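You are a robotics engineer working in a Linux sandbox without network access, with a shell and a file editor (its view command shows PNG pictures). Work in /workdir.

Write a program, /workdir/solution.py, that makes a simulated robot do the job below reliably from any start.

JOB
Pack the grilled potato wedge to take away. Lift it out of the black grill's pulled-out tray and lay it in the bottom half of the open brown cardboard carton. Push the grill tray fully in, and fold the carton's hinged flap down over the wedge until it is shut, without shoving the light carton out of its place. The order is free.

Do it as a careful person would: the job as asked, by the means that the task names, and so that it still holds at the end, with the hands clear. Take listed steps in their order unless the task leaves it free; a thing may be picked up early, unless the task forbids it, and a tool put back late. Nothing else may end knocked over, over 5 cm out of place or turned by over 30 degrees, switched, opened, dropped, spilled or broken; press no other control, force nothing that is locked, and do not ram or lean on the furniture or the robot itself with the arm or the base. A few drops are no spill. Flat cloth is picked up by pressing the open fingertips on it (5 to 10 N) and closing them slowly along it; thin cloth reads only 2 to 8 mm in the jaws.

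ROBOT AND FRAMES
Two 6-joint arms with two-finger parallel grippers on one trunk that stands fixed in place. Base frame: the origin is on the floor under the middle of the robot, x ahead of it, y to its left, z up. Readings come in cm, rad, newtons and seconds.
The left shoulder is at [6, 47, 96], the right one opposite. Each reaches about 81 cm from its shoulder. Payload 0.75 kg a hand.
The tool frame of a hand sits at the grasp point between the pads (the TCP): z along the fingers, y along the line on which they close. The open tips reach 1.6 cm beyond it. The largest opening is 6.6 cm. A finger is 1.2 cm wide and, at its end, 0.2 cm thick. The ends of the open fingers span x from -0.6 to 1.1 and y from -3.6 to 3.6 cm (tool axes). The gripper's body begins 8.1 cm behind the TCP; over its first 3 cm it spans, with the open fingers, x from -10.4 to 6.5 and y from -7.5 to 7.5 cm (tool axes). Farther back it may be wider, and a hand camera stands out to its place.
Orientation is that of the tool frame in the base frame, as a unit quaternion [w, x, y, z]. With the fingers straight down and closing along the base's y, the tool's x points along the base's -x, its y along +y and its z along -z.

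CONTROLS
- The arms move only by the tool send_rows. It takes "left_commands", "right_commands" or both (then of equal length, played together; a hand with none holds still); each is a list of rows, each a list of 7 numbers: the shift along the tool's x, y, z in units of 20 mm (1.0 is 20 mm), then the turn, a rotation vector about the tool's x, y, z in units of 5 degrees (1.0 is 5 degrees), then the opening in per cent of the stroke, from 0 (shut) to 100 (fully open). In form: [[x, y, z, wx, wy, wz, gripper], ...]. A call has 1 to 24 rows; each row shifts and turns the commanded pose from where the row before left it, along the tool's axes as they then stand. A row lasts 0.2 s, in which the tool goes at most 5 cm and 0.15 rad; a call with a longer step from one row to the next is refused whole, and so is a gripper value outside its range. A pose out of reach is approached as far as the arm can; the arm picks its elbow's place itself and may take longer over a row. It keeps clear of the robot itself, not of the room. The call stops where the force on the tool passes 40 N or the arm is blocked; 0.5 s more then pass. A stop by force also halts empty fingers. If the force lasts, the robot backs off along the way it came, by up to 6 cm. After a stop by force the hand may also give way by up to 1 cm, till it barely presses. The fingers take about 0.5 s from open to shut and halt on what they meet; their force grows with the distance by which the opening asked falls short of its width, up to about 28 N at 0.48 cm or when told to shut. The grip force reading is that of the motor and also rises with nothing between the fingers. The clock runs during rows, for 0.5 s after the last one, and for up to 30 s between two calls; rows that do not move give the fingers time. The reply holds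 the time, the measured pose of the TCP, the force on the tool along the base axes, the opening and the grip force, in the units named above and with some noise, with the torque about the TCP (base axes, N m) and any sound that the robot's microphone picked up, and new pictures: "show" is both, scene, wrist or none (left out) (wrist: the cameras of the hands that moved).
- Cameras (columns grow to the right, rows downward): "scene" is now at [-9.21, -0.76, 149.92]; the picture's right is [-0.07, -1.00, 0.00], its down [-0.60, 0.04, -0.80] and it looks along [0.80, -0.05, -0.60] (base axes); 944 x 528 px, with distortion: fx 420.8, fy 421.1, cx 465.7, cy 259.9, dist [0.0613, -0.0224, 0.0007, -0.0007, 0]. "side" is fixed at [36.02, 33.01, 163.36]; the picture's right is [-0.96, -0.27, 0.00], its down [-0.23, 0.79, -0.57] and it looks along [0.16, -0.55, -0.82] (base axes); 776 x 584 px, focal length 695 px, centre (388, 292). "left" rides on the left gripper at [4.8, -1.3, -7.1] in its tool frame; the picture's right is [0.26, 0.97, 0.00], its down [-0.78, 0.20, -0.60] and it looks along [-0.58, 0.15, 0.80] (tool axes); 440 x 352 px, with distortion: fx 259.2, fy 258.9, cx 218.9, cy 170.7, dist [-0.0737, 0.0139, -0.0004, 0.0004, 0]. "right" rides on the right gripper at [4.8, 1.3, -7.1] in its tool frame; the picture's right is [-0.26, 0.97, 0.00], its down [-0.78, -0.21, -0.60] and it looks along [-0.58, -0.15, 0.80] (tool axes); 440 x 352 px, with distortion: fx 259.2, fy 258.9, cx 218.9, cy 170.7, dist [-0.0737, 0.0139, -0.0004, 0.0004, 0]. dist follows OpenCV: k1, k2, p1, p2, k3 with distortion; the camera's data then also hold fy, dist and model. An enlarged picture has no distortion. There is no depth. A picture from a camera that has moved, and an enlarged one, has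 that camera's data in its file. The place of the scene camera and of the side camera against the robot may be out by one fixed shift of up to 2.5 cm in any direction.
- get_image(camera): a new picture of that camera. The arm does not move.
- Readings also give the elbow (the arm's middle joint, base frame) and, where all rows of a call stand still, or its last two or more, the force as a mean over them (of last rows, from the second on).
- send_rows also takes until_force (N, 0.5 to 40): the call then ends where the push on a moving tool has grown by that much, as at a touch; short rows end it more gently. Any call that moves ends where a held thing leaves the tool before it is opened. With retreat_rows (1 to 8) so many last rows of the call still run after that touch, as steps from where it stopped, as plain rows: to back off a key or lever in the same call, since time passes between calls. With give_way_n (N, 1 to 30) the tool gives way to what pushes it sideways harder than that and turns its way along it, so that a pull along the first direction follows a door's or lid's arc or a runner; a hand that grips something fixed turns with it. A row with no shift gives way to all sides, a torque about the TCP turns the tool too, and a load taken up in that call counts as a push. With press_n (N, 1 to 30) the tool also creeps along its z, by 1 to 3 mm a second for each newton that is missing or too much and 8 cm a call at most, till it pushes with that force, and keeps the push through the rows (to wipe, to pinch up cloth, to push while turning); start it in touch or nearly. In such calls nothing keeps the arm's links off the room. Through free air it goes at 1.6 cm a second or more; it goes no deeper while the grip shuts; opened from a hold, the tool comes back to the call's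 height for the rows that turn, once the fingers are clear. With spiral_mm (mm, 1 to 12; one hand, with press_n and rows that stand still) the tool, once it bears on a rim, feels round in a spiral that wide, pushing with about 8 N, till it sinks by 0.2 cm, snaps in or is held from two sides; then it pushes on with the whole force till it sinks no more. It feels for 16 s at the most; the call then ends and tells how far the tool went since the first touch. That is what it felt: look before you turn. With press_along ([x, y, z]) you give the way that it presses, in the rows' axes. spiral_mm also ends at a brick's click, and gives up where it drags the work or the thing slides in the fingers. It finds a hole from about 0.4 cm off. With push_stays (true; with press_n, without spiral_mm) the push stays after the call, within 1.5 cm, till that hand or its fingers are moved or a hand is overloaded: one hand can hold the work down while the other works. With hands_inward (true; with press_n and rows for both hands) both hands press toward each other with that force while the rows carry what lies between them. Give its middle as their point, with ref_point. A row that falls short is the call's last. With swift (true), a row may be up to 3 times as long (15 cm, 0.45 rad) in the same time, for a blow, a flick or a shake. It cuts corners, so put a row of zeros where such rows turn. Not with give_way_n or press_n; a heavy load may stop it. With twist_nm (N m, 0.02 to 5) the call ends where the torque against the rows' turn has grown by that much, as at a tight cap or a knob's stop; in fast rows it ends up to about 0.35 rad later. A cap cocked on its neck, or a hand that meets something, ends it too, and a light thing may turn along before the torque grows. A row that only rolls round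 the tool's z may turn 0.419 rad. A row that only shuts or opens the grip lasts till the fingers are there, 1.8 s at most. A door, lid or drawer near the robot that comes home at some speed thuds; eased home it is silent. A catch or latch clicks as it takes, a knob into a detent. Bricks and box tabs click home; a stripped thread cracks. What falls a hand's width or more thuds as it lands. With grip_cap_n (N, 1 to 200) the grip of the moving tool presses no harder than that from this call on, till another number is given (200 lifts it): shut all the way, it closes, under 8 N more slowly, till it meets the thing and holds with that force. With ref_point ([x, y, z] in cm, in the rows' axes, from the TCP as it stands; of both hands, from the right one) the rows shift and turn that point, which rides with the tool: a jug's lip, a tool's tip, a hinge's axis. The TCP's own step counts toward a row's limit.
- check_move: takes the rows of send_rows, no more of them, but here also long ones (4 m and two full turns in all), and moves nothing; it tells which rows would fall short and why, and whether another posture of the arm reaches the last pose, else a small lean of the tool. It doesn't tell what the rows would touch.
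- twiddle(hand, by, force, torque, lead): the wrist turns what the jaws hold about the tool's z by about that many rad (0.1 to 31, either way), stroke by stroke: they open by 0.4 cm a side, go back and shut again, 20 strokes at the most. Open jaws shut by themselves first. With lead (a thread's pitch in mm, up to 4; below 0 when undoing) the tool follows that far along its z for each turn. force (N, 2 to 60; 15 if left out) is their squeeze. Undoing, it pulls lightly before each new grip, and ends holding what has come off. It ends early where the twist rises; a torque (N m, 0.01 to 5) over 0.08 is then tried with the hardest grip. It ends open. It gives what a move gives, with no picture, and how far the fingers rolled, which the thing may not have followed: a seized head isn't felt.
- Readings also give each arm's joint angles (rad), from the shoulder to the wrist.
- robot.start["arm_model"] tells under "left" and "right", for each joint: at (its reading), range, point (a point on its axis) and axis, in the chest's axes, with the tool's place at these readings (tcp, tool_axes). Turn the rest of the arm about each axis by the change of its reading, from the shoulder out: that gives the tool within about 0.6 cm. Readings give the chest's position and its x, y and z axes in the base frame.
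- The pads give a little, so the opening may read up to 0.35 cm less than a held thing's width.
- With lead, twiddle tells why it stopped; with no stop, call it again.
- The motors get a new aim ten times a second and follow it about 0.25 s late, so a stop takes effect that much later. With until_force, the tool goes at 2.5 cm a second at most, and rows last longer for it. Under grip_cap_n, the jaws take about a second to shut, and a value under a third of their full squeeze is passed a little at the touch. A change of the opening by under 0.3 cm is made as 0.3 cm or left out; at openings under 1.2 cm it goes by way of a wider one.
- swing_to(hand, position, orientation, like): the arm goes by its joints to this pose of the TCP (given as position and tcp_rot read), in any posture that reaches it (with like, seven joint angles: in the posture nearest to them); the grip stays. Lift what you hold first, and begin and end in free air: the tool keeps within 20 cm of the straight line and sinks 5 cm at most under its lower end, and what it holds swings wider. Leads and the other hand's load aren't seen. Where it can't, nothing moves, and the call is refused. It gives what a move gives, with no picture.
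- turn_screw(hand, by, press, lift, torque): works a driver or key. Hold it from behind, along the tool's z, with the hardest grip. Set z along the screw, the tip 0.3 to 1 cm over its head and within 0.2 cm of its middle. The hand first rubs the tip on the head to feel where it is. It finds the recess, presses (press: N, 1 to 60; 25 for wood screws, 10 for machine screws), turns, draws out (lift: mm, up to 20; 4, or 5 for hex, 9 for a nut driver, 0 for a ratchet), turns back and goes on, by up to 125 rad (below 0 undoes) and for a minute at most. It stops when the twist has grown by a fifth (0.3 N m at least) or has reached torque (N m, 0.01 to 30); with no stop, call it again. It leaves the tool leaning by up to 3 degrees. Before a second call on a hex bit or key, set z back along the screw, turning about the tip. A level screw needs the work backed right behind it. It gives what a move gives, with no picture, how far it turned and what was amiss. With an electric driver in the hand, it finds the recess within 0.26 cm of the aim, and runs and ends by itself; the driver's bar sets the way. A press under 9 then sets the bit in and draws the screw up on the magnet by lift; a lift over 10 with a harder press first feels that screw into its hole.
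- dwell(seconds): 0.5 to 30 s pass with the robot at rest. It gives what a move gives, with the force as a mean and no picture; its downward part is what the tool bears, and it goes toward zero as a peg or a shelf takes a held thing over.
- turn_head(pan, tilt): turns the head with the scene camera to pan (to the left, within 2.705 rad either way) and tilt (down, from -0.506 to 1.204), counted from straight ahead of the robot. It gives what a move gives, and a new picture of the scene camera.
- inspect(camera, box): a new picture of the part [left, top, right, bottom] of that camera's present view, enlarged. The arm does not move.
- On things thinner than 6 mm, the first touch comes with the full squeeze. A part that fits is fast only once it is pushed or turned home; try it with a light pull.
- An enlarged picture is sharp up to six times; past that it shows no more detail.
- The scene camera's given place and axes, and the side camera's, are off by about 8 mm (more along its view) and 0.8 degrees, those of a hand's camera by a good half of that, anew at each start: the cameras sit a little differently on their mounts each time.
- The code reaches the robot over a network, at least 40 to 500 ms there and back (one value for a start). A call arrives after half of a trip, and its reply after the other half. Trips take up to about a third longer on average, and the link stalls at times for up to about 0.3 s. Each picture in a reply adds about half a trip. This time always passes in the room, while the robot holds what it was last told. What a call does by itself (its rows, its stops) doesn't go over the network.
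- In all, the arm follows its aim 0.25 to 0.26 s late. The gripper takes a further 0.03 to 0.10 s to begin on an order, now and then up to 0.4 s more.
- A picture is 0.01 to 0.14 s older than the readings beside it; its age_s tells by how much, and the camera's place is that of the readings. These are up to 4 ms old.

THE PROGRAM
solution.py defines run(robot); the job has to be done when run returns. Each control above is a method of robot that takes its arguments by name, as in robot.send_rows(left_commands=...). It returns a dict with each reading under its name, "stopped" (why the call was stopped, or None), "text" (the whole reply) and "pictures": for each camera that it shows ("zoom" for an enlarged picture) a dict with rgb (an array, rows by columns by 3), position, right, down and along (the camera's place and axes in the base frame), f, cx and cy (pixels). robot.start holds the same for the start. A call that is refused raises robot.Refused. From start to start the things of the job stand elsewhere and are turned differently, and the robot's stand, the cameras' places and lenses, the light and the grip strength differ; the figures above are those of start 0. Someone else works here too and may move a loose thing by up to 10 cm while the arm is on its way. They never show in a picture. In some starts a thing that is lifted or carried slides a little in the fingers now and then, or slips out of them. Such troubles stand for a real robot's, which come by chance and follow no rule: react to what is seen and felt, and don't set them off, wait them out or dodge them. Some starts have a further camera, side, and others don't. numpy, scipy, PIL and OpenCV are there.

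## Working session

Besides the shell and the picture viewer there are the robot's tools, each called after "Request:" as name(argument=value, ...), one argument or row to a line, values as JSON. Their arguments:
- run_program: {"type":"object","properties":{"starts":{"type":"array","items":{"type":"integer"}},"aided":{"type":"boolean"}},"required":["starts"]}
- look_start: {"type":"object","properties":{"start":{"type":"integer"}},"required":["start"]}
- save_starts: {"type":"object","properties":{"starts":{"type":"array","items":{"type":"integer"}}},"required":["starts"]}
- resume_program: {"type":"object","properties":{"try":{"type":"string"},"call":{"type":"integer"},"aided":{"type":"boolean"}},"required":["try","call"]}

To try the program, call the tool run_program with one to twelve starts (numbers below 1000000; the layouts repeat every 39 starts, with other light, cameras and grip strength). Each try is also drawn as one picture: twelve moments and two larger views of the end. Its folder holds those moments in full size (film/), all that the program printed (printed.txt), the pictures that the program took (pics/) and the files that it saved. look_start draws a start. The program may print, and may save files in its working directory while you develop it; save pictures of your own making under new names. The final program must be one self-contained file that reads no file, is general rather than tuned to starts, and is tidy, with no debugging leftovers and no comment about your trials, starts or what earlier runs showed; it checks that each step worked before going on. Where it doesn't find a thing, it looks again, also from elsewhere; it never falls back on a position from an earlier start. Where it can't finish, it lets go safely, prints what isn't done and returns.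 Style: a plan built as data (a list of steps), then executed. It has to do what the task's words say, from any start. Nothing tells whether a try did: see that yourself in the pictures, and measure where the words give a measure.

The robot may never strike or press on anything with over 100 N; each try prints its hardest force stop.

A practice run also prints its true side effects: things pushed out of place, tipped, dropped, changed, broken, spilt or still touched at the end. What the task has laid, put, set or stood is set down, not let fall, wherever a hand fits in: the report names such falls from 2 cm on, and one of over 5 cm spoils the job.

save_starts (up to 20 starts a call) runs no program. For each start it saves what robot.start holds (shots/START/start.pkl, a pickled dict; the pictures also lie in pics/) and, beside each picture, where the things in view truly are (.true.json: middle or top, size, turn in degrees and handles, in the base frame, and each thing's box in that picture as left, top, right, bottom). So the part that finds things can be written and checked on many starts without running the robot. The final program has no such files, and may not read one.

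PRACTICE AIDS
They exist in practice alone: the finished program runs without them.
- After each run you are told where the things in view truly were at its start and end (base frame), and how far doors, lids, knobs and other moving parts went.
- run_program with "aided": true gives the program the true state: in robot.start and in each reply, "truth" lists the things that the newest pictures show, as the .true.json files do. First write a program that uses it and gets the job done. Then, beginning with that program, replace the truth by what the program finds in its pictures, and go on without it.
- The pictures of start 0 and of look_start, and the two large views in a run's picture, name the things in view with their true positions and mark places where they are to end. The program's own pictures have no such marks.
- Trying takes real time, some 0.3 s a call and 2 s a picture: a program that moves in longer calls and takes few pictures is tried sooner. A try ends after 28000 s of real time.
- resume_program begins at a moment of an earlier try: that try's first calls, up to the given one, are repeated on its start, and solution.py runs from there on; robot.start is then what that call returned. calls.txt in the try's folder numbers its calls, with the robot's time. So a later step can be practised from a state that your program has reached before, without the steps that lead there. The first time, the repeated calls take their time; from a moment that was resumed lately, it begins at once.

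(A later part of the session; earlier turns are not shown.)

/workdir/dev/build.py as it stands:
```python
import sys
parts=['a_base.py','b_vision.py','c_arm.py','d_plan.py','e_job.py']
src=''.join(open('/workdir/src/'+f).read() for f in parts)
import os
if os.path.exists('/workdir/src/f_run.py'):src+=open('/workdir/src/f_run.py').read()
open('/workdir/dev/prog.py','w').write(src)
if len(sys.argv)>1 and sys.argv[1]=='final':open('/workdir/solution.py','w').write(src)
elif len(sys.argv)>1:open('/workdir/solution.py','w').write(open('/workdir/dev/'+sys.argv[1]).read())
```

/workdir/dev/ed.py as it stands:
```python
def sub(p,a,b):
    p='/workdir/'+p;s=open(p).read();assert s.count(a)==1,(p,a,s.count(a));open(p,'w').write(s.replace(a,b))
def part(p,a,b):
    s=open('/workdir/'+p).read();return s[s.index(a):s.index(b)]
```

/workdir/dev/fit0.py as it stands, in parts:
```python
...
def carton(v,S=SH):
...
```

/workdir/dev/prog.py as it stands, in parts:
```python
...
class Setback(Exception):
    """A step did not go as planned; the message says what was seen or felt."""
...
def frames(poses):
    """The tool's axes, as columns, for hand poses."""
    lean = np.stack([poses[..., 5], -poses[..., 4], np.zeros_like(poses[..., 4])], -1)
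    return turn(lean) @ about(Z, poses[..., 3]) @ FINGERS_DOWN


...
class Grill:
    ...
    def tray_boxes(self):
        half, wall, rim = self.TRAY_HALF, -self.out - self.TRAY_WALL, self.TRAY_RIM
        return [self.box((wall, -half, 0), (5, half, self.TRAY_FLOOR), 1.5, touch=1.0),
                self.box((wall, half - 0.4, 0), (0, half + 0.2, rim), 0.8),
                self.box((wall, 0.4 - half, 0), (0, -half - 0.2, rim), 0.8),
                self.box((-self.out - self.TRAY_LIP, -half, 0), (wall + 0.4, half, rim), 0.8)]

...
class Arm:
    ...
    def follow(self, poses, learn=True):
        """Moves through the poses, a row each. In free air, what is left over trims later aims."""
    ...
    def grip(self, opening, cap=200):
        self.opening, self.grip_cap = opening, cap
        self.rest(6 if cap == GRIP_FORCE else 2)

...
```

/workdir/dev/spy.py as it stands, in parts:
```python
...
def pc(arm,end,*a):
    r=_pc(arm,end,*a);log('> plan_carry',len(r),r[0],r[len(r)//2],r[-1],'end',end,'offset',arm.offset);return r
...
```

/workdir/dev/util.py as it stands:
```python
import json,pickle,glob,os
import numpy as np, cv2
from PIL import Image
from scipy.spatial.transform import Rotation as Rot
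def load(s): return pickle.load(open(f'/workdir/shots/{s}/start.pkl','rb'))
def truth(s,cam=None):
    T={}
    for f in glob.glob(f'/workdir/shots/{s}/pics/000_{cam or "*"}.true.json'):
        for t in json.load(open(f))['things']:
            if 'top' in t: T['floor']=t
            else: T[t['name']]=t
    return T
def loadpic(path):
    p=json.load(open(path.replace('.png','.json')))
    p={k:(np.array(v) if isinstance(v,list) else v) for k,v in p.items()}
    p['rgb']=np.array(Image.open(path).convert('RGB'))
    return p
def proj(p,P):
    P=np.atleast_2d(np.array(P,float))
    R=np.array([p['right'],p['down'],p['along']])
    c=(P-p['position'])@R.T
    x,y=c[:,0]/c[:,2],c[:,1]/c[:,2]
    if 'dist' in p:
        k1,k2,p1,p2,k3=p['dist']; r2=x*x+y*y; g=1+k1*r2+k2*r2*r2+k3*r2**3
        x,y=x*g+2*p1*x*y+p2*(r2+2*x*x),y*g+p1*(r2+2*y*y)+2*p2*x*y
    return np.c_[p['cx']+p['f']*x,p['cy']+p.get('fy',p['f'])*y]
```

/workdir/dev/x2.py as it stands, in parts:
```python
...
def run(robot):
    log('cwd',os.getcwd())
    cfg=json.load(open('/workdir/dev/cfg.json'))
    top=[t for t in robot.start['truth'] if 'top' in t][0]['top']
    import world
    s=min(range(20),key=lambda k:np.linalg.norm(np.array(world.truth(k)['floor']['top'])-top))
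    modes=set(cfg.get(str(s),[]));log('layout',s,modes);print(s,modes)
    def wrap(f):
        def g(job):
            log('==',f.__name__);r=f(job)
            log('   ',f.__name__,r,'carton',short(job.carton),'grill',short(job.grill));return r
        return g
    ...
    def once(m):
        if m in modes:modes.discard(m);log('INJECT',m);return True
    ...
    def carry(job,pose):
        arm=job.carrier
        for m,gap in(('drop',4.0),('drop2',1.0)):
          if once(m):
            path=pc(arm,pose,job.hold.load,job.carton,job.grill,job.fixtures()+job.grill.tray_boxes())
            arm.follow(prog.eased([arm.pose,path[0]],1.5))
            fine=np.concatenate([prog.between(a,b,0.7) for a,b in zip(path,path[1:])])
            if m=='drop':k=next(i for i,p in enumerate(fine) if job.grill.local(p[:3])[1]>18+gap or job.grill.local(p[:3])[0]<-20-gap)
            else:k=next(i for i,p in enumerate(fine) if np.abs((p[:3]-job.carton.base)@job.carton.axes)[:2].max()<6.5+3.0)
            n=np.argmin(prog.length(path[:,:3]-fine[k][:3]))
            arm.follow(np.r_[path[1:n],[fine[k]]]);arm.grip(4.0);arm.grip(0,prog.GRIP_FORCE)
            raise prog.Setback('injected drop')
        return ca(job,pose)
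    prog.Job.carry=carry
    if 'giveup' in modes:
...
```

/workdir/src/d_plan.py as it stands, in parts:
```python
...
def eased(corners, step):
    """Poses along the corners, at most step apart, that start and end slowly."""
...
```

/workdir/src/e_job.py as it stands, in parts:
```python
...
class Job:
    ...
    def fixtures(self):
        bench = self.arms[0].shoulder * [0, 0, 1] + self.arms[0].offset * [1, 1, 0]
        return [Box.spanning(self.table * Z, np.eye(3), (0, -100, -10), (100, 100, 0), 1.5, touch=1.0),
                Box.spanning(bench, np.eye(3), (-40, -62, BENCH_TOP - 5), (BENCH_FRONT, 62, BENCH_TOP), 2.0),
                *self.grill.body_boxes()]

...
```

```bash
cd /workdir && python3 - <<'E'
import sys,json;sys.path.insert(0,'dev')
from ed import sub
sub('dev/x2.py',"""        return ca(job,pose)
""","""        for m in list(modes):
          if m.startswith('rim') and once(m):
            path=pc(arm,pose,job.hold.load,job.carton,job.grill,job.fixtures()+job.grill.tray_boxes())
            arm.follow(prog.eased([arm.pose,path[0]],1.5))
            fine=prog.eased(path,0.2);mid=fine[:,:3]+prog.frames(fine)@job.hold.load.mean(0)
            k=next(i for i,p in enumerate(mid) if np.abs((p-job.carton.base)@job.carton.axes)[:2].max()<6.5+float(m[3:]))
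            arm.follow(prog.eased(fine[:k+1],2.6));arm.grip(4.0);arm.grip(0,prog.GRIP_FORCE)
            w=[t for t in arm.robot.get_image(camera='scene').get('truth',[]) if 'wedge' in t['name']]
            if w:
                c=np.array(w[0].get('centre',w[0].get('middle')));T=top
                print('landed',((c-T)@job.carton.axes).round(1),'yaw',round(np.degrees(prog.wrap(np.radians(w[0]['yaw'])-job.carton.yaw))))
            raise prog.Setback('injected drop')
        return ca(job,pose)
""")
json.dump({'4':['rim1.0'],'6':['rim0.5'],'11':['rim2'],'1':['rim0'],'2':['rim1.5'],'3':['rim-1'],'5':['rim0.7'],'8':['rim-2']},open('dev/cfg.json','w'))
E
python3 - <<'E'
import sys;sys.path.insert(0,'/workdir/dev')
from util import *
import json,glob
print(json.load(open(glob.glob('/workdir/shots/4/**/*scene*.true.json',recursive=True)[0]))[0] if 0 else open(glob.glob('/workdir/shots/4/**/*scene*.true.json',recursive=True)[0]).read()[:400])
E
grep -n "def \|class " dev/spy.py; python3 dev/build.py x2.py
```

```text
{"time_s": 0.0, "things": [{"name": "potato wedge", "centre": [39.0, -41.0, 82.7], "size": [6.8, 1.7, 1.5], "yaw": -26.0, "tilt": 0, "foot_top_z": [82.0, 83.5], "box": [513, 172, 520, 194]}, {"name": "burger box", "top": [36.3, -3.4, 80.2], "size": [10.8, 10.8], "yaw": 122.0}, {"name": "grill tray", "centre": [35.2, -40.2, 82.2], "handles": [[25.1, -41.2, 83.2]], "moves": "slides", "axis": [-1.0, 
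7:def log(*a):print(*a,file=LOG,flush=True)
8:class Spy:
9:    def __init__(s,robot):
11:    def note(s,name,r,kw):
20:    def __getattr__(s,name):
22:        def g(**kw):
25:def short(v):
30:def trace(owner,*names):
32:        def mk(f,name):
34:            def g(*a,**k):
44:def pf(arm,c,b,f):
48:def pc(arm,end,*a):
53:def cal(a,p,f):
```

```bash
cd /workdir && ls && cat dev/cfg.json && cat dev/x2.py && wc -l src/*.py
```

```text
dev
pics
runs
shots
solution.py
src
src_v20
src_v24
src_v28
src_v30
src_v31
src_v32
src_v33
start0
{"4": ["rim1.0"], "6": ["rim0.5"], "11": ["rim2"], "1": ["rim0"], "2": ["rim1.5"], "3": ["rim-1"], "5": ["rim0.7"], "8": ["rim-2"]}import sys,os,re,json;sys.path.insert(0,'/workdir/dev')
from spy import *
from dataclasses import replace
def run(robot):
    log('cwd',os.getcwd())
    cfg=json.load(open('/workdir/dev/cfg.json'))
    top=[t for t in robot.start['truth'] if 'top' in t][0]['top']
    import world
    s=min(range(20),key=lambda k:np.linalg.norm(np.array(world.truth(k)['floor']['top'])-top))
    modes=set(cfg.get(str(s),[]));log('layout',s,modes);print(s,modes)
    def wrap(f):
        def g(job):
            log('==',f.__name__);r=f(job)
            log('   ',f.__name__,r,'carton',short(job.carton),'grill',short(job.grill));return r
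        return g
    for k,st in enumerate(prog.PLAN):
        prog.PLAN[k]=dataclasses.replace(st,act=wrap(st.act),check=wrap(st.check))
        if st is prog.SEARCH:prog.SEARCH=prog.PLAN[k]
    def once(m):
        if m in modes:modes.discard(m);log('INJECT',m);return True
    ap=prog.approach
    def approach(job,arm,pinch):
        if once('wedge'):
            d=np.array([1.0,6.0 if job.grill.local(job.wedge.foot)[1]<0 else -6.0,0])
            job.wedge=replace(job.wedge,foot=job.wedge.foot+d);pinch=replace(pinch,pose=prog.shifted(pinch.pose,d))
        return ap(job,arm,pinch)
    prog.approach=approach
    pl=prog.plan_laying
    uc=prog.Job.update_carton
    def update(job):
        r=uc(job)
        if job.carrier.holding and once('carton'):
            job.carton=job.carton.adjusted(np.array([0,-5,0,0.2,0]))
        if job.tray_home and once('carton2'):
            job.carton=replace(job.carton,base=job.carton.base-5*job.carton.axes[:,0])
        return r
    prog.Job.update_carton=update
    pc=prog.plan_carry
    ca=prog.Job.carry
    def carry(job,pose):
        arm=job.carrier
        for m,gap in(('drop',4.0),('drop2',1.0)):
          if once(m):
            path=pc(arm,pose,job.hold.load,job.carton,job.grill,job.fixtures()+job.grill.tray_boxes())
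            arm.follow(prog.eased([arm.pose,path[0]],1.5))
            fine=np.concatenate([prog.between(a,b,0.7) for a,b in zip(path,path[1:])])
            if m=='drop':k=next(i for i,p in enumerate(fine) if job.grill.local(p[:3])[1]>18+gap or job.grill.local(p[:3])[0]<-20-gap)
            else:k=next(i for i,p in enumerate(fine) if np.abs((p[:3]-job.carton.base)@job.carton.axes)[:2].max()<6.5+3.0)
            n=np.argmin(prog.length(path[:,:3]-fine[k][:3]))
            arm.follow(np.r_[path[1:n],[fine[k]]]);arm.grip(4.0);arm.grip(0,prog.GRIP_FORCE)
            raise prog.Setback('injected drop')
        for m in list(modes):
          if m.startswith('rim') and once(m):
            path=pc(arm,pose,job.hold.load,job.carton,job.grill,job.fixtures()+job.grill.tray_boxes())
            arm.follow(prog.eased([arm.pose,path[0]],1.5))
            fine=prog.eased(path,0.2);mid=fine[:,:3]+prog.frames(fine)@job.hold.load.mean(0)
            k=next(i for i,p in enumerate(mid) if np.abs((p-job.carton.base)@job.carton.axes)[:2].max()<6.5+float(m[3:]))
            arm.follow(prog.eased(fine[:k+1],2.6));arm.grip(4.0);arm.grip(0,prog.GRIP_FORCE)
            w=[t for t in arm.robot.get_image(camera='scene').get('truth',[]) if 'wedge' in t['name']]
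            if w:
                c=np.array(w[0].get('centre',w[0].get('middle')));T=top
                print('landed',((c-T)@job.carton.axes).round(1),'yaw',round(np.degrees(prog.wrap(np.radians(w[0]['yaw'])-job.carton.yaw))))
            raise prog.Setback('injected drop')
        return ca(job,pose)
    prog.Job.carry=carry
    if 'giveup' in modes:
        def bad(job,pose):raise prog.Setback('injected')
        cs=prog.Job.carton_stays
        prog.Job.carton_stays=lambda job:cs(job) and not(job.carrier.holding and prog.length(job.carrier.place-job.carton.base)<16)
    prog.print=lambda *a:(log('PRINT',*a),print(*[str(x)[:90].replace('the ','') for x in a]))
    try:prog.run(Spy(robot))
    except Exception:log(traceback.format_exc());print('failed',traceback.format_exc()[-400:])
  246 src/a_base.py
  381 src/b_vision.py
  296 src/c_arm.py
  268 src/d_plan.py
  216 src/e_job.py
  320 src/f_run.py
 1727 total
```

```bash
cd /workdir && cat src/d_plan.py
```

```text
# --------------------------------------------------------------------------------- choosing poses

PITCHES = np.arange(-4, 6) * 0.15
PINCH_ROLLS = (0.21, 0.26, 0.23, 0.19, 0.29)
CARRY_HEIGHT = 4.7


@dataclass(frozen=True)
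class Move:
    """A chosen hand pose with the way up from it; crowding is as Arm.crowding gives it."""
    pose: np.ndarray
    back: np.ndarray
    crowding: float
    cost: float

    def backed(self, arm, distance):
        limit = max(EASY_REACH + 1, length(arm.wrists(self.pose)))
        return arm.drawn_in(shifted(self.pose, self.back * distance), limit)


@dataclass(frozen=True)
class Hold:
    """The hand's lean against the level wedge, and how far from the wedge's middle it grips."""
    pitch: float
    roll: float
    shift: float = 0.0

    @property
    def load(self):
        """Points along the wedge, in the tool frame."""
        along = np.array([-np.cos(self.pitch), 0, np.sin(self.pitch)])
        up = np.array([-np.sin(self.pitch), 0, -np.cos(self.pitch)])
        return lower_corner(self.pitch) + 0.7 * up + (np.linspace(-2.8, 2.8, 5) - self.shift)[:, None] * along


def lower_corner(pitch):
    """The part of the fingers' ends that is lowest at this pitch, in the tool frame."""
    return TIP + 0.6 * np.clip(np.asarray(pitch) / 0.15, -1, 1)[..., None] * X


def resting(poses, height, opening, load=()):
    """The poses, raised or lowered till the lowest part of the fingers or their load is at this height."""
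    up = frames(poses)[..., 2, :]
    lowest = up @ TIP - 0.6 * np.abs(up[..., 0]) - (opening / 2 + 0.2) * np.abs(up[..., 1])
    if len(load):
        lowest = np.minimum(lowest, (up @ load.T).min(-1) - Wedge.HALF_HEIGHT)
    return shifted(poses, (height - lowest - poses[..., 2])[..., None] * Z)


def cheapest(arm, poses, backs, costs, opening, boxes, load=(), keep=200):
    """The best move and its index, once strain and crowding at each pose and above it are added to the costs."""
    costs, crowd = costs + arm.strain(poses), np.full(len(poses), np.inf)
    total = crowd.copy()
    live = np.flatnonzero(np.isfinite(costs))
    if len(live):
        crowd[live] = arm.crowding(poses[live], opening, boxes, load)
        live = live[np.argsort(costs[live] + 12 * crowd[live] ** 2)[:keep]]
        limit = np.maximum(EASY_REACH + 1, length(arm.wrists(poses[live])))
        for distance in (3, 6, 9, 13):
            raised = arm.drawn_in(shifted(poses[live], backs[live] * distance), limit)
            crowd[live] = np.maximum(crowd[live], arm.crowding(raised, opening, boxes, load))
            costs[live] += np.minimum(arm.strain(raised), 10) / 4
        total[live] = costs[live] + 12 * crowd[live] ** 2
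    best = total.argmin()
    return Move(poses[best], backs[best], crowd[best], total[best]), best


def plan_laying(arm, carton, boxes, hold, changes, yaw_now=None):
    """The best pose for setting the wedge down on the carton's floor; changes are those of pitch to try."""
    yaw, change, rocking, spot = choices(np.radians(np.arange(0, 360, 15)), changes, (-0.2, 0, 0.2), range(9))
    aside = np.where(spot > 0, 1.3, 0)[:, None] * heading(carton.yaw + spot * np.pi / 4)
    poses = poses_at(carton.base + aside, yaw, hold.pitch + change, hold.roll + rocking, hold.load.mean(0))
    poses = arm.unwound(resting(poses, carton.base[2] + Carton.THICKNESS, 2 * Wedge.HALF_WIDTH, hold.load))
    costs = 6 * np.abs(change) + 4 * np.abs(rocking) + 0.4 * (spot > 0)
    costs += 0 if yaw_now is None else 0.4 * np.abs(poses[:, 3] - yaw_now)
    return cheapest(arm, poses, np.tile(Z, (len(poses), 1)), costs, RELEASE_OPENING, boxes, hold.load, keep=80)[0]


def best_pinch(arm, wedge, carton, boxes, costs, side, skew, pitch, roll, shift, aside):
    """The cheapest of many ways to stand the open fingers round the wedge, and its hold.

    The grip turns the wedge into line with the fingers, which must not swing it against the carton.
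    """
    yaw = wedge.yaw + np.pi * (side < 0)
    spot = wedge.foot + shift[:, None] * heading(yaw) + aside[:, None] * heading(yaw + np.pi / 2)
    poses = poses_at(spot, yaw + skew, pitch, -side * roll, lower_corner(pitch))
    poses = arm.unwound(resting(poses, wedge.foot[2], PINCH_OPENING))
    gripped = spot + (np.linspace(-0.5, 0.5, 5)[:, None] * Wedge.LENGTH - shift)[..., None] * heading(yaw + skew)
    costs = costs + 4 * np.maximum(2.2 - carton.gap(gripped).min(0), 0) ** 2 + 0.2 * np.abs(arm.angles(poses)[:, 5])
    backs = heading(yaw + skew) * -np.sin(pitch)[:, None] + np.cos(pitch)[:, None] * Z
    if carton.gap(wedge.foot) < 4:
        backs = -frames(poses)[..., 2]
    move, best = cheapest(arm, poses, backs, costs, PINCH_OPENING, boxes)
    return move, Hold(pitch[best], -side[best] * roll[best], shift[best])


def plan_grasp(arm, wedge, carton, boxes, lost, later):
    """A pinch that will carry the wedge, once so many have lost it; later is the further cost by side and pitch.

    One side of the wedge slopes, so the hand rolls to bring the finger on the skin side lower. Without pitch
    the whole end of the other finger bears on the slope, which counts for more with every loss.
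    """
    roll = PINCH_ROLLS[lost % len(PINCH_ROLLS)]
    ways = choices((1, -1), (-0.4, -0.2, 0, 0.2, 0.4), PITCHES, [roll], (-1.3, -0.7, 0, 0.7, 1.3), [0])
    side, skew, pitch, _, shift, _ = ways
    costs = (6 * np.abs(skew) + 2.5 * pitch ** 2 + min(1 + lost, 4) * (pitch != 0) + 1.5 * shift ** 2
             + [later.get(key, 0) for key in zip(side, pitch)])
    return best_pinch(arm, wedge, carton, boxes, costs, *ways)


def plan_catch(arm, wedge, carton, boxes):
    """A pinch that is good enough to slide the wedge along on what it lies on."""
    ways = choices((1, -1), np.arange(-2, 3) * 0.4, np.arange(-3, 5) * 0.22, (-0.35, -0.15, 0, 0.18, 0.35),
                   np.arange(-3, 4) * 0.75, (-0.45, 0, 0.45))
    _, skew, pitch, roll, shift, aside = ways
    costs = 3 * skew ** 2 + pitch ** 2 + 3 * np.abs(roll - 0.18) + 0.4 * shift ** 2 + 2 * np.abs(aside)
    return best_pinch(arm, wedge, carton, boxes, costs, *ways)


def plan_slide(arm, wedge, hold, grill, boxes):
    """The level shift of the hand that takes a caught wedge to where the fingers have most room."""
    distance, angle = choices((3, 5, 7, 9), np.arange(16) * np.pi / 8)
    shifts = distance[:, None] * heading(angle)
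    on_the_way = np.max([arm.crowding(shifted(arm.pose, share * shifts), arm.width, boxes, hold.load)
                         for share in (1.5 / distance[:, None], 0.5, 0.75, 1)], axis=0)
    count, there = np.ones(len(shifts)), []
    for side in (1, -1):
        yaw = wedge.yaw + np.pi * (side < 0)
        poses = arm.unwound(poses_at(wedge.foot + shifts, yaw * count, 0 * count, -side * PINCH_ROLLS[0] * count, TIP))
        there.append(3 * arm.crowding(arm.drawn_in(poses), PINCH_OPENING + 2, boxes, wider=2)
                     + 0.3 * np.minimum(arm.strain(poses), 4))
    costs = (12 * on_the_way ** 2 + np.min(there, axis=0) + 0.1 * distance
             + np.minimum(arm.strain(shifted(arm.pose, shifts)), 20)
             + np.maximum(-Grill.TABLE_EDGE - grill.local(wedge.foot + shifts)[:, 0], 0))
    return shifts[costs.argmin()]


def eased(corners, step):
    """Poses along the corners, at most step apart, that start and end slowly."""
    gaps = np.diff(corners, axis=0)
    progress = np.r_[0, np.cumsum(np.maximum(length(gaps[:, :3]) / step, length(gaps[:, 3:]) / 0.12))]
    marks = np.pad(np.linspace(0, progress[-1], int(progress[-1]) + 2), 2, "edge")
    marks = (marks[:-2] + marks[1:-1] + marks[2:])[1:] / 3
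    return np.transpose([np.interp(marks, progress, column) for column in np.transpose(corners)])


def refine(cost, middle, spread, rounds=12, count=48):
    """Lowers a cost of many candidates at once by drawing them round the best so far; returns cost and candidate."""
    random, best = np.random.default_rng(0), middle
    for _ in range(rounds):
        draws = np.r_[[best], middle + spread * random.standard_normal((count, *middle.shape))]
        costs = cost(draws)
        elite = draws[np.argsort(costs)[:count // 6]]
        best, spread = elite[0], (spread + np.sqrt(((elite - middle) ** 2).mean(0))) / 2
        middle = elite.mean(0)
    return costs.min(), best


def plan_carry(arm, end, load, carton, grill, boxes):
    """A smooth path to over the end pose that keeps low, above all near the carton, so that a slip does no harm.

    Three bends shape it, whose z is the height of the wedge's underside over the worktop.
    """
    boxes = boxes + carton.bottom_boxes(margin=1.1) + carton.flap_boxes()
    ends = np.array([arm.pose, end])
    limit = max(EASY_REACH + 1, length(arm.wrists(ends)).max())
    ends[:, 2] = CARRY_HEIGHT
    spline = BSpline(np.r_[0, 0, np.linspace(0, 1, 4), 1, 1], np.eye(5), 2)(np.linspace(0, 1, 24))

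    def paths(bends):
        poses = spline[:, 1:-1] @ bends + spline[:, [0, -1]] @ ends
        heights = np.maximum(poses[..., 2], CARRY_HEIGHT)
        return arm.drawn_in(resting(poses, carton.base[2] + heights, 2 * Wedge.HALF_WIDTH, load), limit), heights

    def costs(bends):
        path, heights = paths(bends)
        gaps, places, rise = np.diff(path, axis=1), path[:, 1:, :3], heights[:, 1:] - CARRY_HEIGHT
        steps, inward = length(gaps[..., :3]), grill.local(places)[..., 0]
        off_worktop = np.clip(1.5 - Grill.TABLE_EDGE - inward, 0, 2) + np.clip(inward + 1, 0, 1)
        near_carton = np.clip(1.5 - carton.gap(places) / 5, 0, 1)
        risk = 0.05 + 0.008 * rise + 0.08 * np.minimum(rise, 4) * near_carton + 0.4 * off_worktop
        crowd = arm.crowding(path[:, 1:].reshape(-1, 6), arm.width, boxes, load).reshape(risk.shape)
        return (risk * np.maximum(steps, 20 * length(gaps[..., 3:])) + 12 * crowd ** 2 + np.maximum(steps - 3, 0) ** 2
                + 0.2 * np.minimum(arm.strain(path[:, 1:]), 10)).sum(1)

    radius, angle = choices((12, 17), np.arange(12) * np.pi / 6)
    detours = np.r_[carton.base + radius[:, None] * heading(angle), [ends.mean(0)[:3]]] - ends.mean(0)[:3]
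    bends = shifted(np.linspace(*ends, 5)[1:-1], detours[:, None] * [[0.5], [1], [0.4]])
    found = []
    for height in (CARRY_HEIGHT, 11, 20):
        bends[..., 2] = height
        found.append(refine(costs, bends[costs(bends).argmin()], np.array([2.5, 2.5, 2, 0.5, 0.2, 0.2])))
        if found[-1][0] < 3:
            break
    return paths(min(found, key=lambda route: route[0])[1])[0]


def plan_push(arm, grill, boxes):
    """Poses of the shut fingers just before the tray's front and just short of where it is in."""
    options = []
    for left, first, last in choices((0, -6, 6), (-0.15, 0, 0.15, 0.3), (0.3, 0.45, 0.6)).T:
        tips = np.array([grill.at(-Grill.TRAY_LIP - back, left, 1.3) for back in (max(grill.out, 0) + 3.4, 3)])
        start, end = arm.unwound(poses_at(tips, np.full(2, grill.yaw), np.array([first, last]), np.zeros(2), TIP))
        path = np.r_[between(shifted(start, 8 * Z), start, 2), between(start, shifted(end, 2.5 * grill.axes[:, 0]), 2)]
        cost = 12 * arm.crowding(path, 0, boxes).max() ** 2 + arm.strain(path).max()
        options.append((cost + 0.05 * abs(left) + last - first, len(options), start, end))
    cost, _, start, end = min(options)
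    if cost > 15:
        raise Setback("there is no room for the hand before the tray")
    return start, end


def on_flap(arm, carton, turns, aside, gap=0.0):
    """Poses that lay the shut fingers against the flap's top; turns are the last three numbers of each pose."""
    axes, top = carton.flap_axes, carton.flap_boxes()[0]
    outward = np.interp(carton.flap, (1.0, 1.9), (10.6, 10.0))
    poses = np.c_[carton.hinge + (aside[:, None] * Y + [outward, 0, Carton.FLAP_DEPTH]) @ axes.T, turns]
    tools = np.swapaxes(frames(poses), 1, 2)
    poses[:, :3] -= TIP @ tools
    fingers = np.r_[FINGER, FINGER * [1, -1, 1, 1]]
    for _ in range(4):
        depth = (fingers[:, 3] - top.distance(poses[:, None, :3] + fingers[:, :3] @ tools)).max(1)
        poses = shifted(poses, np.maximum(depth, 0)[:, None] * axes[:, 2])
    return arm.unwound(shifted(poses, gap * axes[:, 2]))


def plan_folding(arm, carton, boxes, final):
    """The cost of this arm's best stroke that folds the flap to the final angle, and its poses from behind the flap."""
    spin, toward, along, aside = choices(np.arange(12) * np.pi / 6, np.arange(-3, 4) * 0.2, np.arange(-5, 6) * 0.25,
                                         (-3.3, 0, 3.3))
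    lean = toward[:, None] * heading(carton.yaw) + along[:, None] * heading(carton.yaw + np.pi / 2)
    turns = np.c_[carton.yaw + spin, lean[:, :2]]
    glancing = np.maximum(carton.flap - 1.4 - toward - 0.4 * np.abs(along), 0)
    costs = 20 * glancing ** 2 + toward ** 2 + 1.5 * along ** 2 + 0.2 * np.abs(aside)
    stages = ([(carton.flap, 2.5, 0)] + [(flap, 0, 0) for flap in np.linspace(final, carton.flap, 6)]
              + [(carton.flap, 2.5, 4), (carton.flap, 2.5, 8)])
    crowd, strain = np.zeros((2, len(costs)))
    for count, (flap, gap, lift) in enumerate(stages):
        live = np.argsort(costs + strain + 12 * crowd ** 2)[:400 if count else None]
        costs[np.setdiff1d(np.arange(len(costs)), live)] = np.inf
        stage = replace(carton, flap=flap)
        poses = on_flap(arm, stage, turns[live], aside[live], gap)
        poses = arm.drawn_in(shifted(poses, lift * Z), FULL_REACH - 1) if lift else poses
        strain[live] = np.maximum(strain[live], arm.strain(poses) + 0.1 * np.abs(arm.angles(poses)[:, 5]))
        flap_boxes = [replace(box, margin=1.5, touch=0 if lift else 2) for box in stage.flap_boxes()]
        crowd[live] = np.maximum(crowd[live], arm.crowding(poses, 0, boxes + stage.bottom_boxes() + flap_boxes))
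    costs += strain + 12 * crowd ** 2
    best = [costs.argmin()]
    flaps = np.linspace(carton.flap, final, int(abs(carton.flap - final) / 0.06) + 2)
    arc = [(carton.flap, gap) for gap in (2.5, 1.8, 1.2, 0.6)] + [(flap, 0) for flap in flaps]
    return costs.min(), np.concatenate([on_flap(arm, replace(carton, flap=flap), turns[best], aside[best], gap)
                                        for flap, gap in arc])


def plan_view(arm, target, distance, boxes, screens=()):
    """A pose from which the hand's camera sees the target clear of the fingers and of the screens."""
    swing, pitch = choices(np.linspace(-1, 1, 9), np.linspace(-0.6, 0.6, 9))
    camera, sight = np.array([4.8, -1.3 * arm.sign, -7.1]), distance * np.array([-0.36, 0.12 * arm.sign, 0.925])
    poses = arm.unwound(poses_at(target, bearing(target - arm.shoulder) + swing, pitch, 0 * pitch, camera + sight))
    costs = (np.abs(swing) + 2 * np.abs(pitch) + 3 * arm.strain(poses)
             + 30 * arm.crowding(poses, STROKE, boxes, wider=2.5) ** 2)
    rays = target - np.linspace(0.05, 0.8, 25)[:, None, None] * (frames(poses) @ sight)
    costs += 3 * (2 - np.min([np.full(len(poses), 2), *(box.distance(rays).min(0) for box in screens)], axis=0))
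    if np.isinf(costs.min()):
        raise Setback(f"the {arm.side} hand cannot get a view of the place")
    return poses[costs.argmin()]
```

```bash
cd /workdir && cat src/e_job.py src/f_run.py
```

```text
# ------------------------------------------------------------------------- what the robot knows

WORKTOP_AIM = np.array([42.0, -12.0, 80.0])
HEAD_SWEEP = ((0, 0), (0.35, -0.1), (-0.35, -0.1), (0, -0.3))
BENCH_FRONT, BENCH_TOP = 17.5, -12.7
FLAP_OPEN, FLAP_AJAR = np.radians([85, 110, 135]), np.radians([0, 25, 55])


class Job:
    """The robot, and the things as they were last seen."""

    def __init__(self, robot):
        self.robot = robot
        self.arms = [Arm(robot, "right"), Arm(robot, "left")]
        self.scene = Picture(robot.start["pictures"]["scene"])
        self.carton = self.grill = self.table = self.wedge = None
        self.carrier, self.hold, self.taken_at = self.arms[0], None, None
        self.pinches = self.slides = self.misses = 0
        self.mirages = []
        self.laid = self.packed = self.tray_home = self.flap_home = False

    @property
    def top(self):
        """A height for the TCP that clears everything on the worktop."""
        return self.table + 27

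    def fixtures(self):
        bench = self.arms[0].shoulder * [0, 0, 1] + self.arms[0].offset * [1, 1, 0]
        return [Box.spanning(self.table * Z, np.eye(3), (0, -100, -10), (100, 100, 0), 1.5, touch=1.0),
                Box.spanning(bench, np.eye(3), (-40, -62, BENCH_TOP - 5), (BENCH_FRONT, 62, BENCH_TOP), 2.0),
                *self.grill.body_boxes()]

    def obstacles(self):
        return self.fixtures() + self.grill.tray_boxes() + self.carton.boxes()

    def travel(self, arm, pose):
        """Takes one empty hand to a pose, with the other out of its way."""
        for other in self.arms:
            if other is not arm:
                self.park(other)
        arm.travel(pose, self.obstacles(), self.top)

    def carry(self, pose):
        """Takes the held wedge, low and smoothly, to over a pose."""
        arm, boxes = self.carrier, self.fixtures() + self.grill.tray_boxes()
        path = plan_carry(arm, pose, self.hold.load, self.carton, self.grill, boxes)
        arm.follow(eased([arm.pose, path[0]], 1.5))
        arm.follow(eased(path, 2.6))

    def set_down(self, pose):
        """Lowers the held wedge till it rests, near this pose, and lets go of it."""
        arm, above = self.carrier, shifted(pose, 1.2 * Z)
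        arm.follow(eased([arm.pose, above], 1.5))
        arm.settle(above, 0.5)
        if arm.feel(above, -Z, 0.3, 3) is None:
            raise Setback("the wedge did not come to rest")
        arm.grip(RELEASE_OPENING)
        arm.glide(shifted(arm.pose, 2 * Z))

    def park(self, arm):
        """Takes a hand out of the way: with the wedge, to over where that was taken from."""
        if arm.holding:
            self.carry(self.taken_at)
        elif self.grill is None and not arm.parked:
            arm.follow(between(arm.pose, arm.rest_pose, 3))
        elif not arm.parked:
            arm.travel(arm.rest_pose, self.obstacles(), self.top)

    def back_off(self, arm, distance=8):
        """Takes a hand up and away from what it was working at, by the way with most room."""
        ways = [Z + share * away for share in (0, 0.5, 1.5) for away in (-arm.frame[:, 2], -self.grill.axes[:, 0])]
        ends = [arm.drawn_in(shifted(arm.pose, way * distance / length(way)), FULL_REACH - 1) for way in ways]
        paths = [between(arm.pose, end, 1.5) for end in ends]
        arm.follow(min(paths, key=lambda path: (arm.crowding(path, arm.width, self.obstacles()) ** 2).sum()))

    def seen(self, data):
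        picture = Picture(data)
        for arm in self.arms:
            picture.hide(arm.shadows(1.5 if arm.aligned else 4))
        return picture

    def aim_head(self, pan, tilt):
        sight = WORKTOP_AIM - self.scene.origin
        reply = self.robot.turn_head(pan=float(bearing(sight) + pan),
                                     tilt=float(min(np.arctan2(-sight[2], length(sight[:2])) + tilt, 1.2)))
        self.scene = self.seen(reply["pictures"]["scene"])

    def look(self, centre, half_width):
        """An enlarged picture of the scene camera round a point."""
        size = np.array(self.scene.hidden.shape[::-1])
        half = size * min(half_width * self.scene.scale(centre) / size[0], 0.5)
        middle = np.clip(self.scene.project(centre), half, size - half)
        box = [int(edge) for edge in (*(middle - half), *(middle + half))]
        return self.seen(self.robot.inspect(camera="scene", box=box)["pictures"]["zoom"])

    def carton_stays(self):
        """Looks whether the carton still stands as last seen, and keeps what it sees if so.

        The angle of a flap that an arm partly hides can't be told, and is left as it was.
        """
        picture = self.look(self.carton.middle, 30)
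        flap = picture.cover(self.carton.hulls()[1:])
        swing = 1e-4 if (flap & picture.hidden).sum() > 0.03 * flap.sum() else 0.2
        fit = fit_carton(picture, self.carton, np.zeros(8), [1, 1, 0.1, 0.1, swing] + [1e-4] * 3, picture.origin)
        stays = fit.overlap > 0.8 and fit.carton.differs(self.carton) < 1.2
        if stays and fit.good:
            self.carton = fit.carton
        return stays

    def find_carton(self):
        """Finds the carton anew. At first it is open, and its foot gives the height of the worktop."""
        first = self.grill is None
        table, spread = (WORKTOP_AIM[2], 3) if first else (self.table, 0.1)
        for sweep in HEAD_SWEEP:
            self.aim_head(*sweep)
            for pixels in map(pixels_of, patches(self.scene.tan > TAN)[:3]):
                middle = self.scene.cast(pixels.mean(0), table + 5)
                if len(pixels) < 50 * self.scene.scale(middle) ** 2 or length(middle - WORKTOP_AIM) > 55:
                    continue
                picture = self.look(middle, 30)
                fit = max((search_carton(picture, middle - 5 * Z, flaps, spread)
                           for flaps in ([FLAP_OPEN] if first else [FLAP_OPEN, FLAP_AJAR])), key=lambda fit: fit.merit)
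                if fit.good:
                    self.carton, self.table = fit.carton, fit.carton.base[2] if first else table
                    return
            for arm in self.arms:
                self.park(arm)
        raise Setback("the carton is not to be seen")

    def update_carton(self):
        """Returns whether the carton has moved, having found it again if so."""
        moved = not self.carton_stays()
        if moved:
            self.find_carton()
        return moved

    def find_grill(self):
        for sweep in HEAD_SWEEP:
            self.aim_head(*sweep)
            rough, _ = locate_grill(self.scene, self.table)
            picture = self.look(rough.at(0, 0, 4), 42)
            grill, quality = locate_grill(picture, self.table, rough)
            out, clearness = tray_travel(picture, grill)
            if quality > 0.45 and clearness > 0.08:
                self.grill = replace(grill, out=out)
                return
        raise Setback("the grill and its tray are not to be seen")

    def wedge_in(self, picture, passed_over=()):
        """The loose wedge in a picture, if there is one apart from the places to pass over."""
        return next((wedge for wedge in loose_wedges(picture, self.carton, self.grill)
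                     if all(length(wedge.foot - place) > 2.5 for place in passed_over)), None)

    def seen_again(self, picture):
        """The wedge as a closer picture shows it. If it isn't there, far views of that place are no longer trusted."""
        for wedge in loose_wedges(picture, self.carton, self.grill):
            if length(wedge.foot - self.wedge.foot) < 4:
                return wedge
        self.mirages.append(self.wedge.foot)
        raise Setback("the wedge is no longer where it was seen")

    def look_from_above(self, arm, place, distance):
        self.travel(arm, plan_view(arm, place, distance, self.obstacles(), self.carton.boxes()))
        if arm.opening != STROKE:
            arm.grip(STROKE)
        return arm.look()

    def look_in_carton(self):
        """Looks whether the wedge lies in the carton; a fainter mark will do once it was felt to rest there."""
        self.update_carton()
        for distance in (24, 29):
            mark = floor_mark(self.look_from_above(self.carrier, self.carton.base, distance), self.carton)
            self.packed = mark > (0.018 if self.laid else 0.032)
            if self.packed:
                break
        return self.packed

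    def find_wedge(self):
        """Looks from where the cameras are, then from above; None if the wedge has got into the carton."""
        places = [self.grill.at(-9, left, Grill.TRAY_FLOOR) for left in (0, 22, -10, 45)]
        pictures = [self.carrier.look()] + [self.look(place, 36) for place in places[:2]]
        sightings = filter(None, [self.wedge_in(picture, self.mirages) for picture in pictures])
        wedge = max(sightings, key=lambda wedge: min(wedge.seen, 5.5), default=None)
        if self.pinches and not (wedge and self.grill.in_tray(wedge.foot)) and self.look_in_carton():
            return None
        if wedge:
            return wedge
        round_carton = self.carton.base + 9 * heading(self.carton.yaw + np.arange(4) * np.pi / 2)
        for place in [self.wedge.foot] * bool(self.wedge) + places + list(round_carton):
            arm = min(self.arms, key=lambda arm: length(arm.shoulder - place) + 20 * (not arm.aligned))
            self.align(arm)
            wedge = (self.wedge_in(self.look_from_above(arm, place, 30))
                     or self.wedge_in(self.look(place, 36), self.mirages))
            if wedge:
                return wedge
        raise Setback("the wedge is not to be seen")

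    def align(self, arm):
        """Learns where the hand truly is and how it is turned, from its view of the carton."""
        for distance in (33, 38, 29, 35):
            if arm.aligned:
                return
            arm.grip(STROKE)
            self.travel(arm, plan_view(arm, self.carton.middle, distance, self.obstacles()))
            if self.update_carton():
                continue
            fit = sight_carton(arm.look(), self.carton, arm.place, 1.5 if self.arms[0].aligned else 2.5)
            error = self.carton.base - fit.carton.base
            if fit.good and length(arm.offset + error) < 6.5 and length(fit.twist) < 0.25:
                arm.calibrate(arm.place + error, turn(fit.twist) @ arm.frame)
                for other in self.arms:
                    other.offset = other.offset if other.aligned else arm.offset
        if not arm.aligned:
            raise Setback(f"the {arm.side} hand's camera does not show the carton where the scene camera does")


# --------------------------------------------------------------------------------------- the steps

def clear_view(job):
    """Opens and parks both hands, and lets each camera find its place from the fingers."""
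    for arm in job.arms:
        arm.grip(STROKE)
        job.park(arm)
        offset, quality = finger_offset(arm.view(), arm.width / 2)
        if quality > 0.5:
            arm.mount = arm.mount + offset


def hands_clear(job):
    return all(arm.parked for arm in job.arms)


def survey(job):
    job.find_carton()
    job.find_grill()
    job.align(job.arms[0])


def surveyed(job):
    return job.arms[0].aligned


def approach(job, arm, pinch):
    """Comes down over the wedge, looking on the way; returns the pinch as the last look corrects it."""
    for distance in (11, 5.5, 2.8):
        if distance > 10:
            arm.grip(STROKE)
            job.travel(arm, pinch.backed(arm, distance))
        else:
            arm.glide(pinch.backed(arm, distance))
        seen = job.seen_again(arm.look())
        along = heading(seen.yaw)
        slack = max(Wedge.LENGTH - seen.seen - 0.3, 0) / 2
        error = seen.foot - job.wedge.foot
        error -= along * np.clip(error @ along, -slack, slack)
        swing = wrap(seen.yaw - job.wedge.yaw)
        if length(error) > 2 or abs(swing if distance > 10 else wrap(2 * swing) / 2) > 0.3:
            raise Setback("the wedge lies otherwise than it first seemed")
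        job.wedge = replace(job.wedge, foot=job.wedge.foot + error)
        pinch = replace(pinch, pose=shifted(pinch.pose, error))
        if arm.opening != PINCH_OPENING:
            arm.grip(PINCH_OPENING)
    return pinch


def take_hold(job, arm, pinch, hold):
    """Stands the fingertips round the wedge, which also tells their true height, and closes them gently."""
    job.align(arm)
    job.carrier, job.hold = arm, hold
    pose = approach(job, arm, pinch).pose
    arm.glide(shifted(pose, 1.5 * Z))
    depth = arm.feel(pose, -Z, -0.8, 3)
    if depth is None or depth < -0.9 - 0.3 * job.misses:
        job.misses += 1
        raise Setback("the fingertips did not come to rest beside the wedge")
    arm.grip(0, GRIP_FORCE)
    if not arm.holding:
        raise Setback("the fingers closed without the wedge")
    arm.offset = arm.offset + np.clip(depth, -0.8, 0.4) * Z
    job.taken_at = arm.pose


def best_arm(job, plan):
    """The right arm with its plan, unless that is poor and the left arm's is clearly better."""
    right, left = job.arms
    first = plan(right)
    second = plan(left) if first[0].cost > 6 else first
    return (left, *second) if second[0].cost < first[0].cost - 3 else (right, *first)


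def slide_wedge(job):
    """Catches the wedge wherever the fingers fit and slides it to where it can be gripped well."""
    job.slides += 1
    arm, catch, hold = best_arm(job, lambda arm: plan_catch(arm, job.wedge, job.carton, job.obstacles()))
    if catch.crowding > (1.3 if job.grill.in_tray(job.wedge.foot) else 0.9):
        raise Setback("there is no room for the fingers round the wedge")
    take_hold(job, arm, catch, hold)
    end = shifted(arm.pose, plan_slide(arm, job.wedge, hold, job.grill, job.obstacles()) + 0.1 * Z)
    arm.follow(between(arm.pose, end, 0.6), learn=False)
    arm.grip(PINCH_OPENING)
    job.back_off(arm)


def make_room(job):
    """Finds the wedge. If the fingers have no room round it, moves it, or first the tray if it lies beside that."""
    job.update_carton()
    job.wedge = job.find_wedge()
    if not (has_room(job) or job.grill.in_tray(job.wedge.foot) or job.tray_home) and tray_free(job):
        push_tray(job)
        job.wedge = job.find_wedge()
    if not has_room(job):
        slide_wedge(job)
        job.wedge = job.find_wedge()


def has_room(job):
    """Whether a good pinch is within reach, if one is needed; less will do after a slide than after a miss."""
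    if job.packed:
        return True
    grasp = best_arm(job, lambda arm: plan_grasp(arm, job.wedge, job.carton, job.obstacles(), job.pinches, {}))[1]
    return grasp.crowding < 1 and grasp.cost < max(3 + 3 * job.slides - job.misses, 2)


def pick_up_wedge(job):
    boxes = job.obstacles()

    def plan(arm):
        holds = {(side, pitch): Hold(pitch, -side * PINCH_ROLLS[0]) for side in (1, -1) for pitch in PITCHES}
        later = {key: min(plan_laying(arm, job.carton, boxes, hold, (-0.3, -0.15, 0, 0.15, 0.3)).cost, 30)
                 for key, hold in holds.items()}
        return plan_grasp(arm, job.wedge, job.carton, boxes, job.pinches, later)

    arm, grasp, hold = best_arm(job, plan)
    if grasp.crowding > 1:
        raise Setback("there is no room for the fingers round the wedge")
    take_hold(job, arm, grasp, hold)
    job.pinches, job.laid = job.pinches + 1, False
    rise = np.array([0.1, 0.2, 0.35, 0.55, 0.8, 1.1, 1.4, 1.7, 1.95, 2.1])[:, None] * grasp.back / grasp.back[2]
    arm.follow(shifted(arm.pose, rise))


def wedge_held(job):
    job.carrier.rest(1)
    return job.carrier.holding


def lay_wedge(job):
    arm = job.carrier
    job.update_carton()
    laying = plan_laying(arm, job.carton, job.obstacles(), job.hold, np.arange(-4, 5) * 0.1, arm.pose[3])
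    if laying.crowding > 1:
        raise Setback("there is no room for the hand in the carton")
    job.carry(laying.pose)
    if not job.carton_stays():
        raise Setback("the carton is no longer where it was seen")
    job.set_down(laying.pose)
    job.laid = True
    arm.glide(laying.backed(arm, 9))


def wedge_in_carton(job):
    return job.look_in_carton()


def wedge_loose(job):
    return not job.packed


def tray_free(job):
    """Whether the tray can slide in without catching the flap, which may overhang its rim."""
    return min(box.distance(job.carton.hulls()[1]).min() for box in job.grill.tray_boxes()) > 2


def push_tray(job):
    arm, grill = job.arms[0], job.grill
    start, end = plan_push(arm, grill, job.fixtures() + job.carton.boxes())
    arm.grip(0, SHUT_FORCE)
    job.travel(arm, shifted(start, 6 * Z))
    arm.glide(start)
    arm.follow(between(start, end, 0.8), learn=False)
    depth = arm.feel(end, grill.axes[:, 0], 0.5, 6, halts=2, lag=0.3)
    job.tray_home = depth is not None and depth > 0.5
    job.grill = replace(grill, out=0.0)
    arm.glide(shifted(end, 2 * Z))
    job.park(arm)


def tray_in(job):
    job.find_grill()
    return job.tray_home and job.grill.out < 1.5


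def tray_out(job):
    return not tray_in(job)


def fold_stroke(job):
    """Folds the flap till about shut, or part of the way where that is easier; returns the arm and its last pose."""
    job.update_carton()
    boxes = job.fixtures() + job.grill.tray_boxes()
    finals = (0.0, 1.1) if job.carton.flap > 1.4 else (0.0,)
    cost, _, final, arm = min(
        (plan_folding(arm, job.carton, boxes, final)[0] + 2 * final + (not arm.aligned), arm.sign, final, arm)
        for arm in job.arms for final in finals)
    if cost > 25:
        raise Setback("neither hand can get behind the flap")
    job.align(arm)
    _, stroke = plan_folding(arm, job.carton, boxes, final)
    arm.grip(0, SHUT_FORCE)
    job.travel(arm, stroke[0])
    if not job.carton_stays():
        raise Setback("the carton is no longer where it was seen")
    swing = stroke[1:] if final else stroke[1:-2]
    for part in np.array_split(swing, len(swing) // 12 + 1):
        arm.follow(part)
    job.carton = replace(job.carton, flap=final)
    return arm, stroke[-1]


def fold_flap(job):
    """Folds the flap down and presses it lightly till it lies on the rim."""
    arm, end = fold_stroke(job)
    if job.carton.flap:
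        job.back_off(arm, 4)
        arm, end = fold_stroke(job)
    depth = arm.feel(end, -Z, -1.0, 3.5, halts=2, lag=0.45)
    job.flap_home = depth is not None and depth > -1.0
    arm.glide(shifted(arm.pose, 3 * Z))
    job.park(arm)


def flap_shut(job):
    job.update_carton()
    return job.flap_home and job.carton.flap < 0.12


def free_hands(job):
    """Lifts any empty hand that is still down among the things."""
    for arm in job.arms:
        if job.grill is not None and not arm.holding and arm.tip[2] < job.table + 9:
            job.back_off(arm)


def hands_free(job):
    return job.grill is None or all(arm.holding or arm.tip[2] > job.table + 4 for arm in job.arms)


def let_go(job):
    """Puts a wedge that is still held back where it was taken from, and parks both hands."""
    if job.carrier.holding:
        job.carry(job.taken_at)
        job.set_down(job.taken_at)
    free_hands(job)
    for arm in job.arms:
        job.park(arm)


# ---------------------------------------------------------------------------------------- the plan

@dataclass(frozen=True)
class Step:
    """Act does the step and check tells whether it worked; a step that is not due is left out."""
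    name: str
    act: Callable
    check: Callable
    tries: int
    due: Callable = lambda job: True


SEARCH = Step("find the wedge and make room round it", make_room, has_room, 14, due=wedge_loose)
PLAN = [
    Step("clear the view", clear_view, hands_clear, 3),
    Step("find the carton and the grill", survey, surveyed, 3),
    SEARCH,
    Step("lift the wedge out", pick_up_wedge, wedge_held, 30, due=wedge_loose),
    Step("lay the wedge in the carton", lay_wedge, wedge_in_carton, 12, due=wedge_loose),
    Step("push the tray in", push_tray, tray_in, 3, due=tray_free),
    Step("fold the flap shut", fold_flap, flap_shut, 4),
    Step("push the tray in", push_tray, tray_in, 3, due=tray_out),
]
RECOVER = Step("free the hands", free_hands, hands_free, 2)
FINISH = Step("let go and take the hands clear", let_go, hands_clear, 3)


def attempt(job, step):
    """Runs a step and its check once if it is due, and returns whether all is well."""
    try:
        if step.due(job):
            step.act(job)
            if not step.check(job):
                raise Setback("its check failed")
    except (Setback, job.robot.Refused, ValueError) as trouble:
        print(f"{step.name}: {trouble}")
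        return False
    return True


def insist(job, step):
    return any(attempt(job, step) for _ in range(step.tries))


def execute(job, plan):
    """Works through the plan and returns the names of the steps that are left undone.

    A lost wedge sends it back to the search, and nothing is shut before the wedge is packed.
    """
    index, failures, undone = 0, [0] * len(plan), set()
    while index < len(plan):
        step = plan[index]
        if attempt(job, step):
            undone.discard(step.name)
            index += 1
            continue
        undone.add(step.name)
        failures[index] += 1
        insist(job, RECOVER)
        if failures[index] == step.tries:
            if not job.packed:
                break
            index += 1
        elif step.due is wedge_loose and not job.carrier.holding:
            index = plan.index(SEARCH)
    return undone | {step.name for step in plan[index:]}


def run(robot):
    job = Job(robot)
    undone = execute(job, PLAN)
    if not insist(job, FINISH):
        undone.add(FINISH.name)
    if undone:
        print("Not done: " + "; ".join(sorted(undone)))
    else:
        print("Done: the wedge is in the carton, the tray is in and the flap is shut.")
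```

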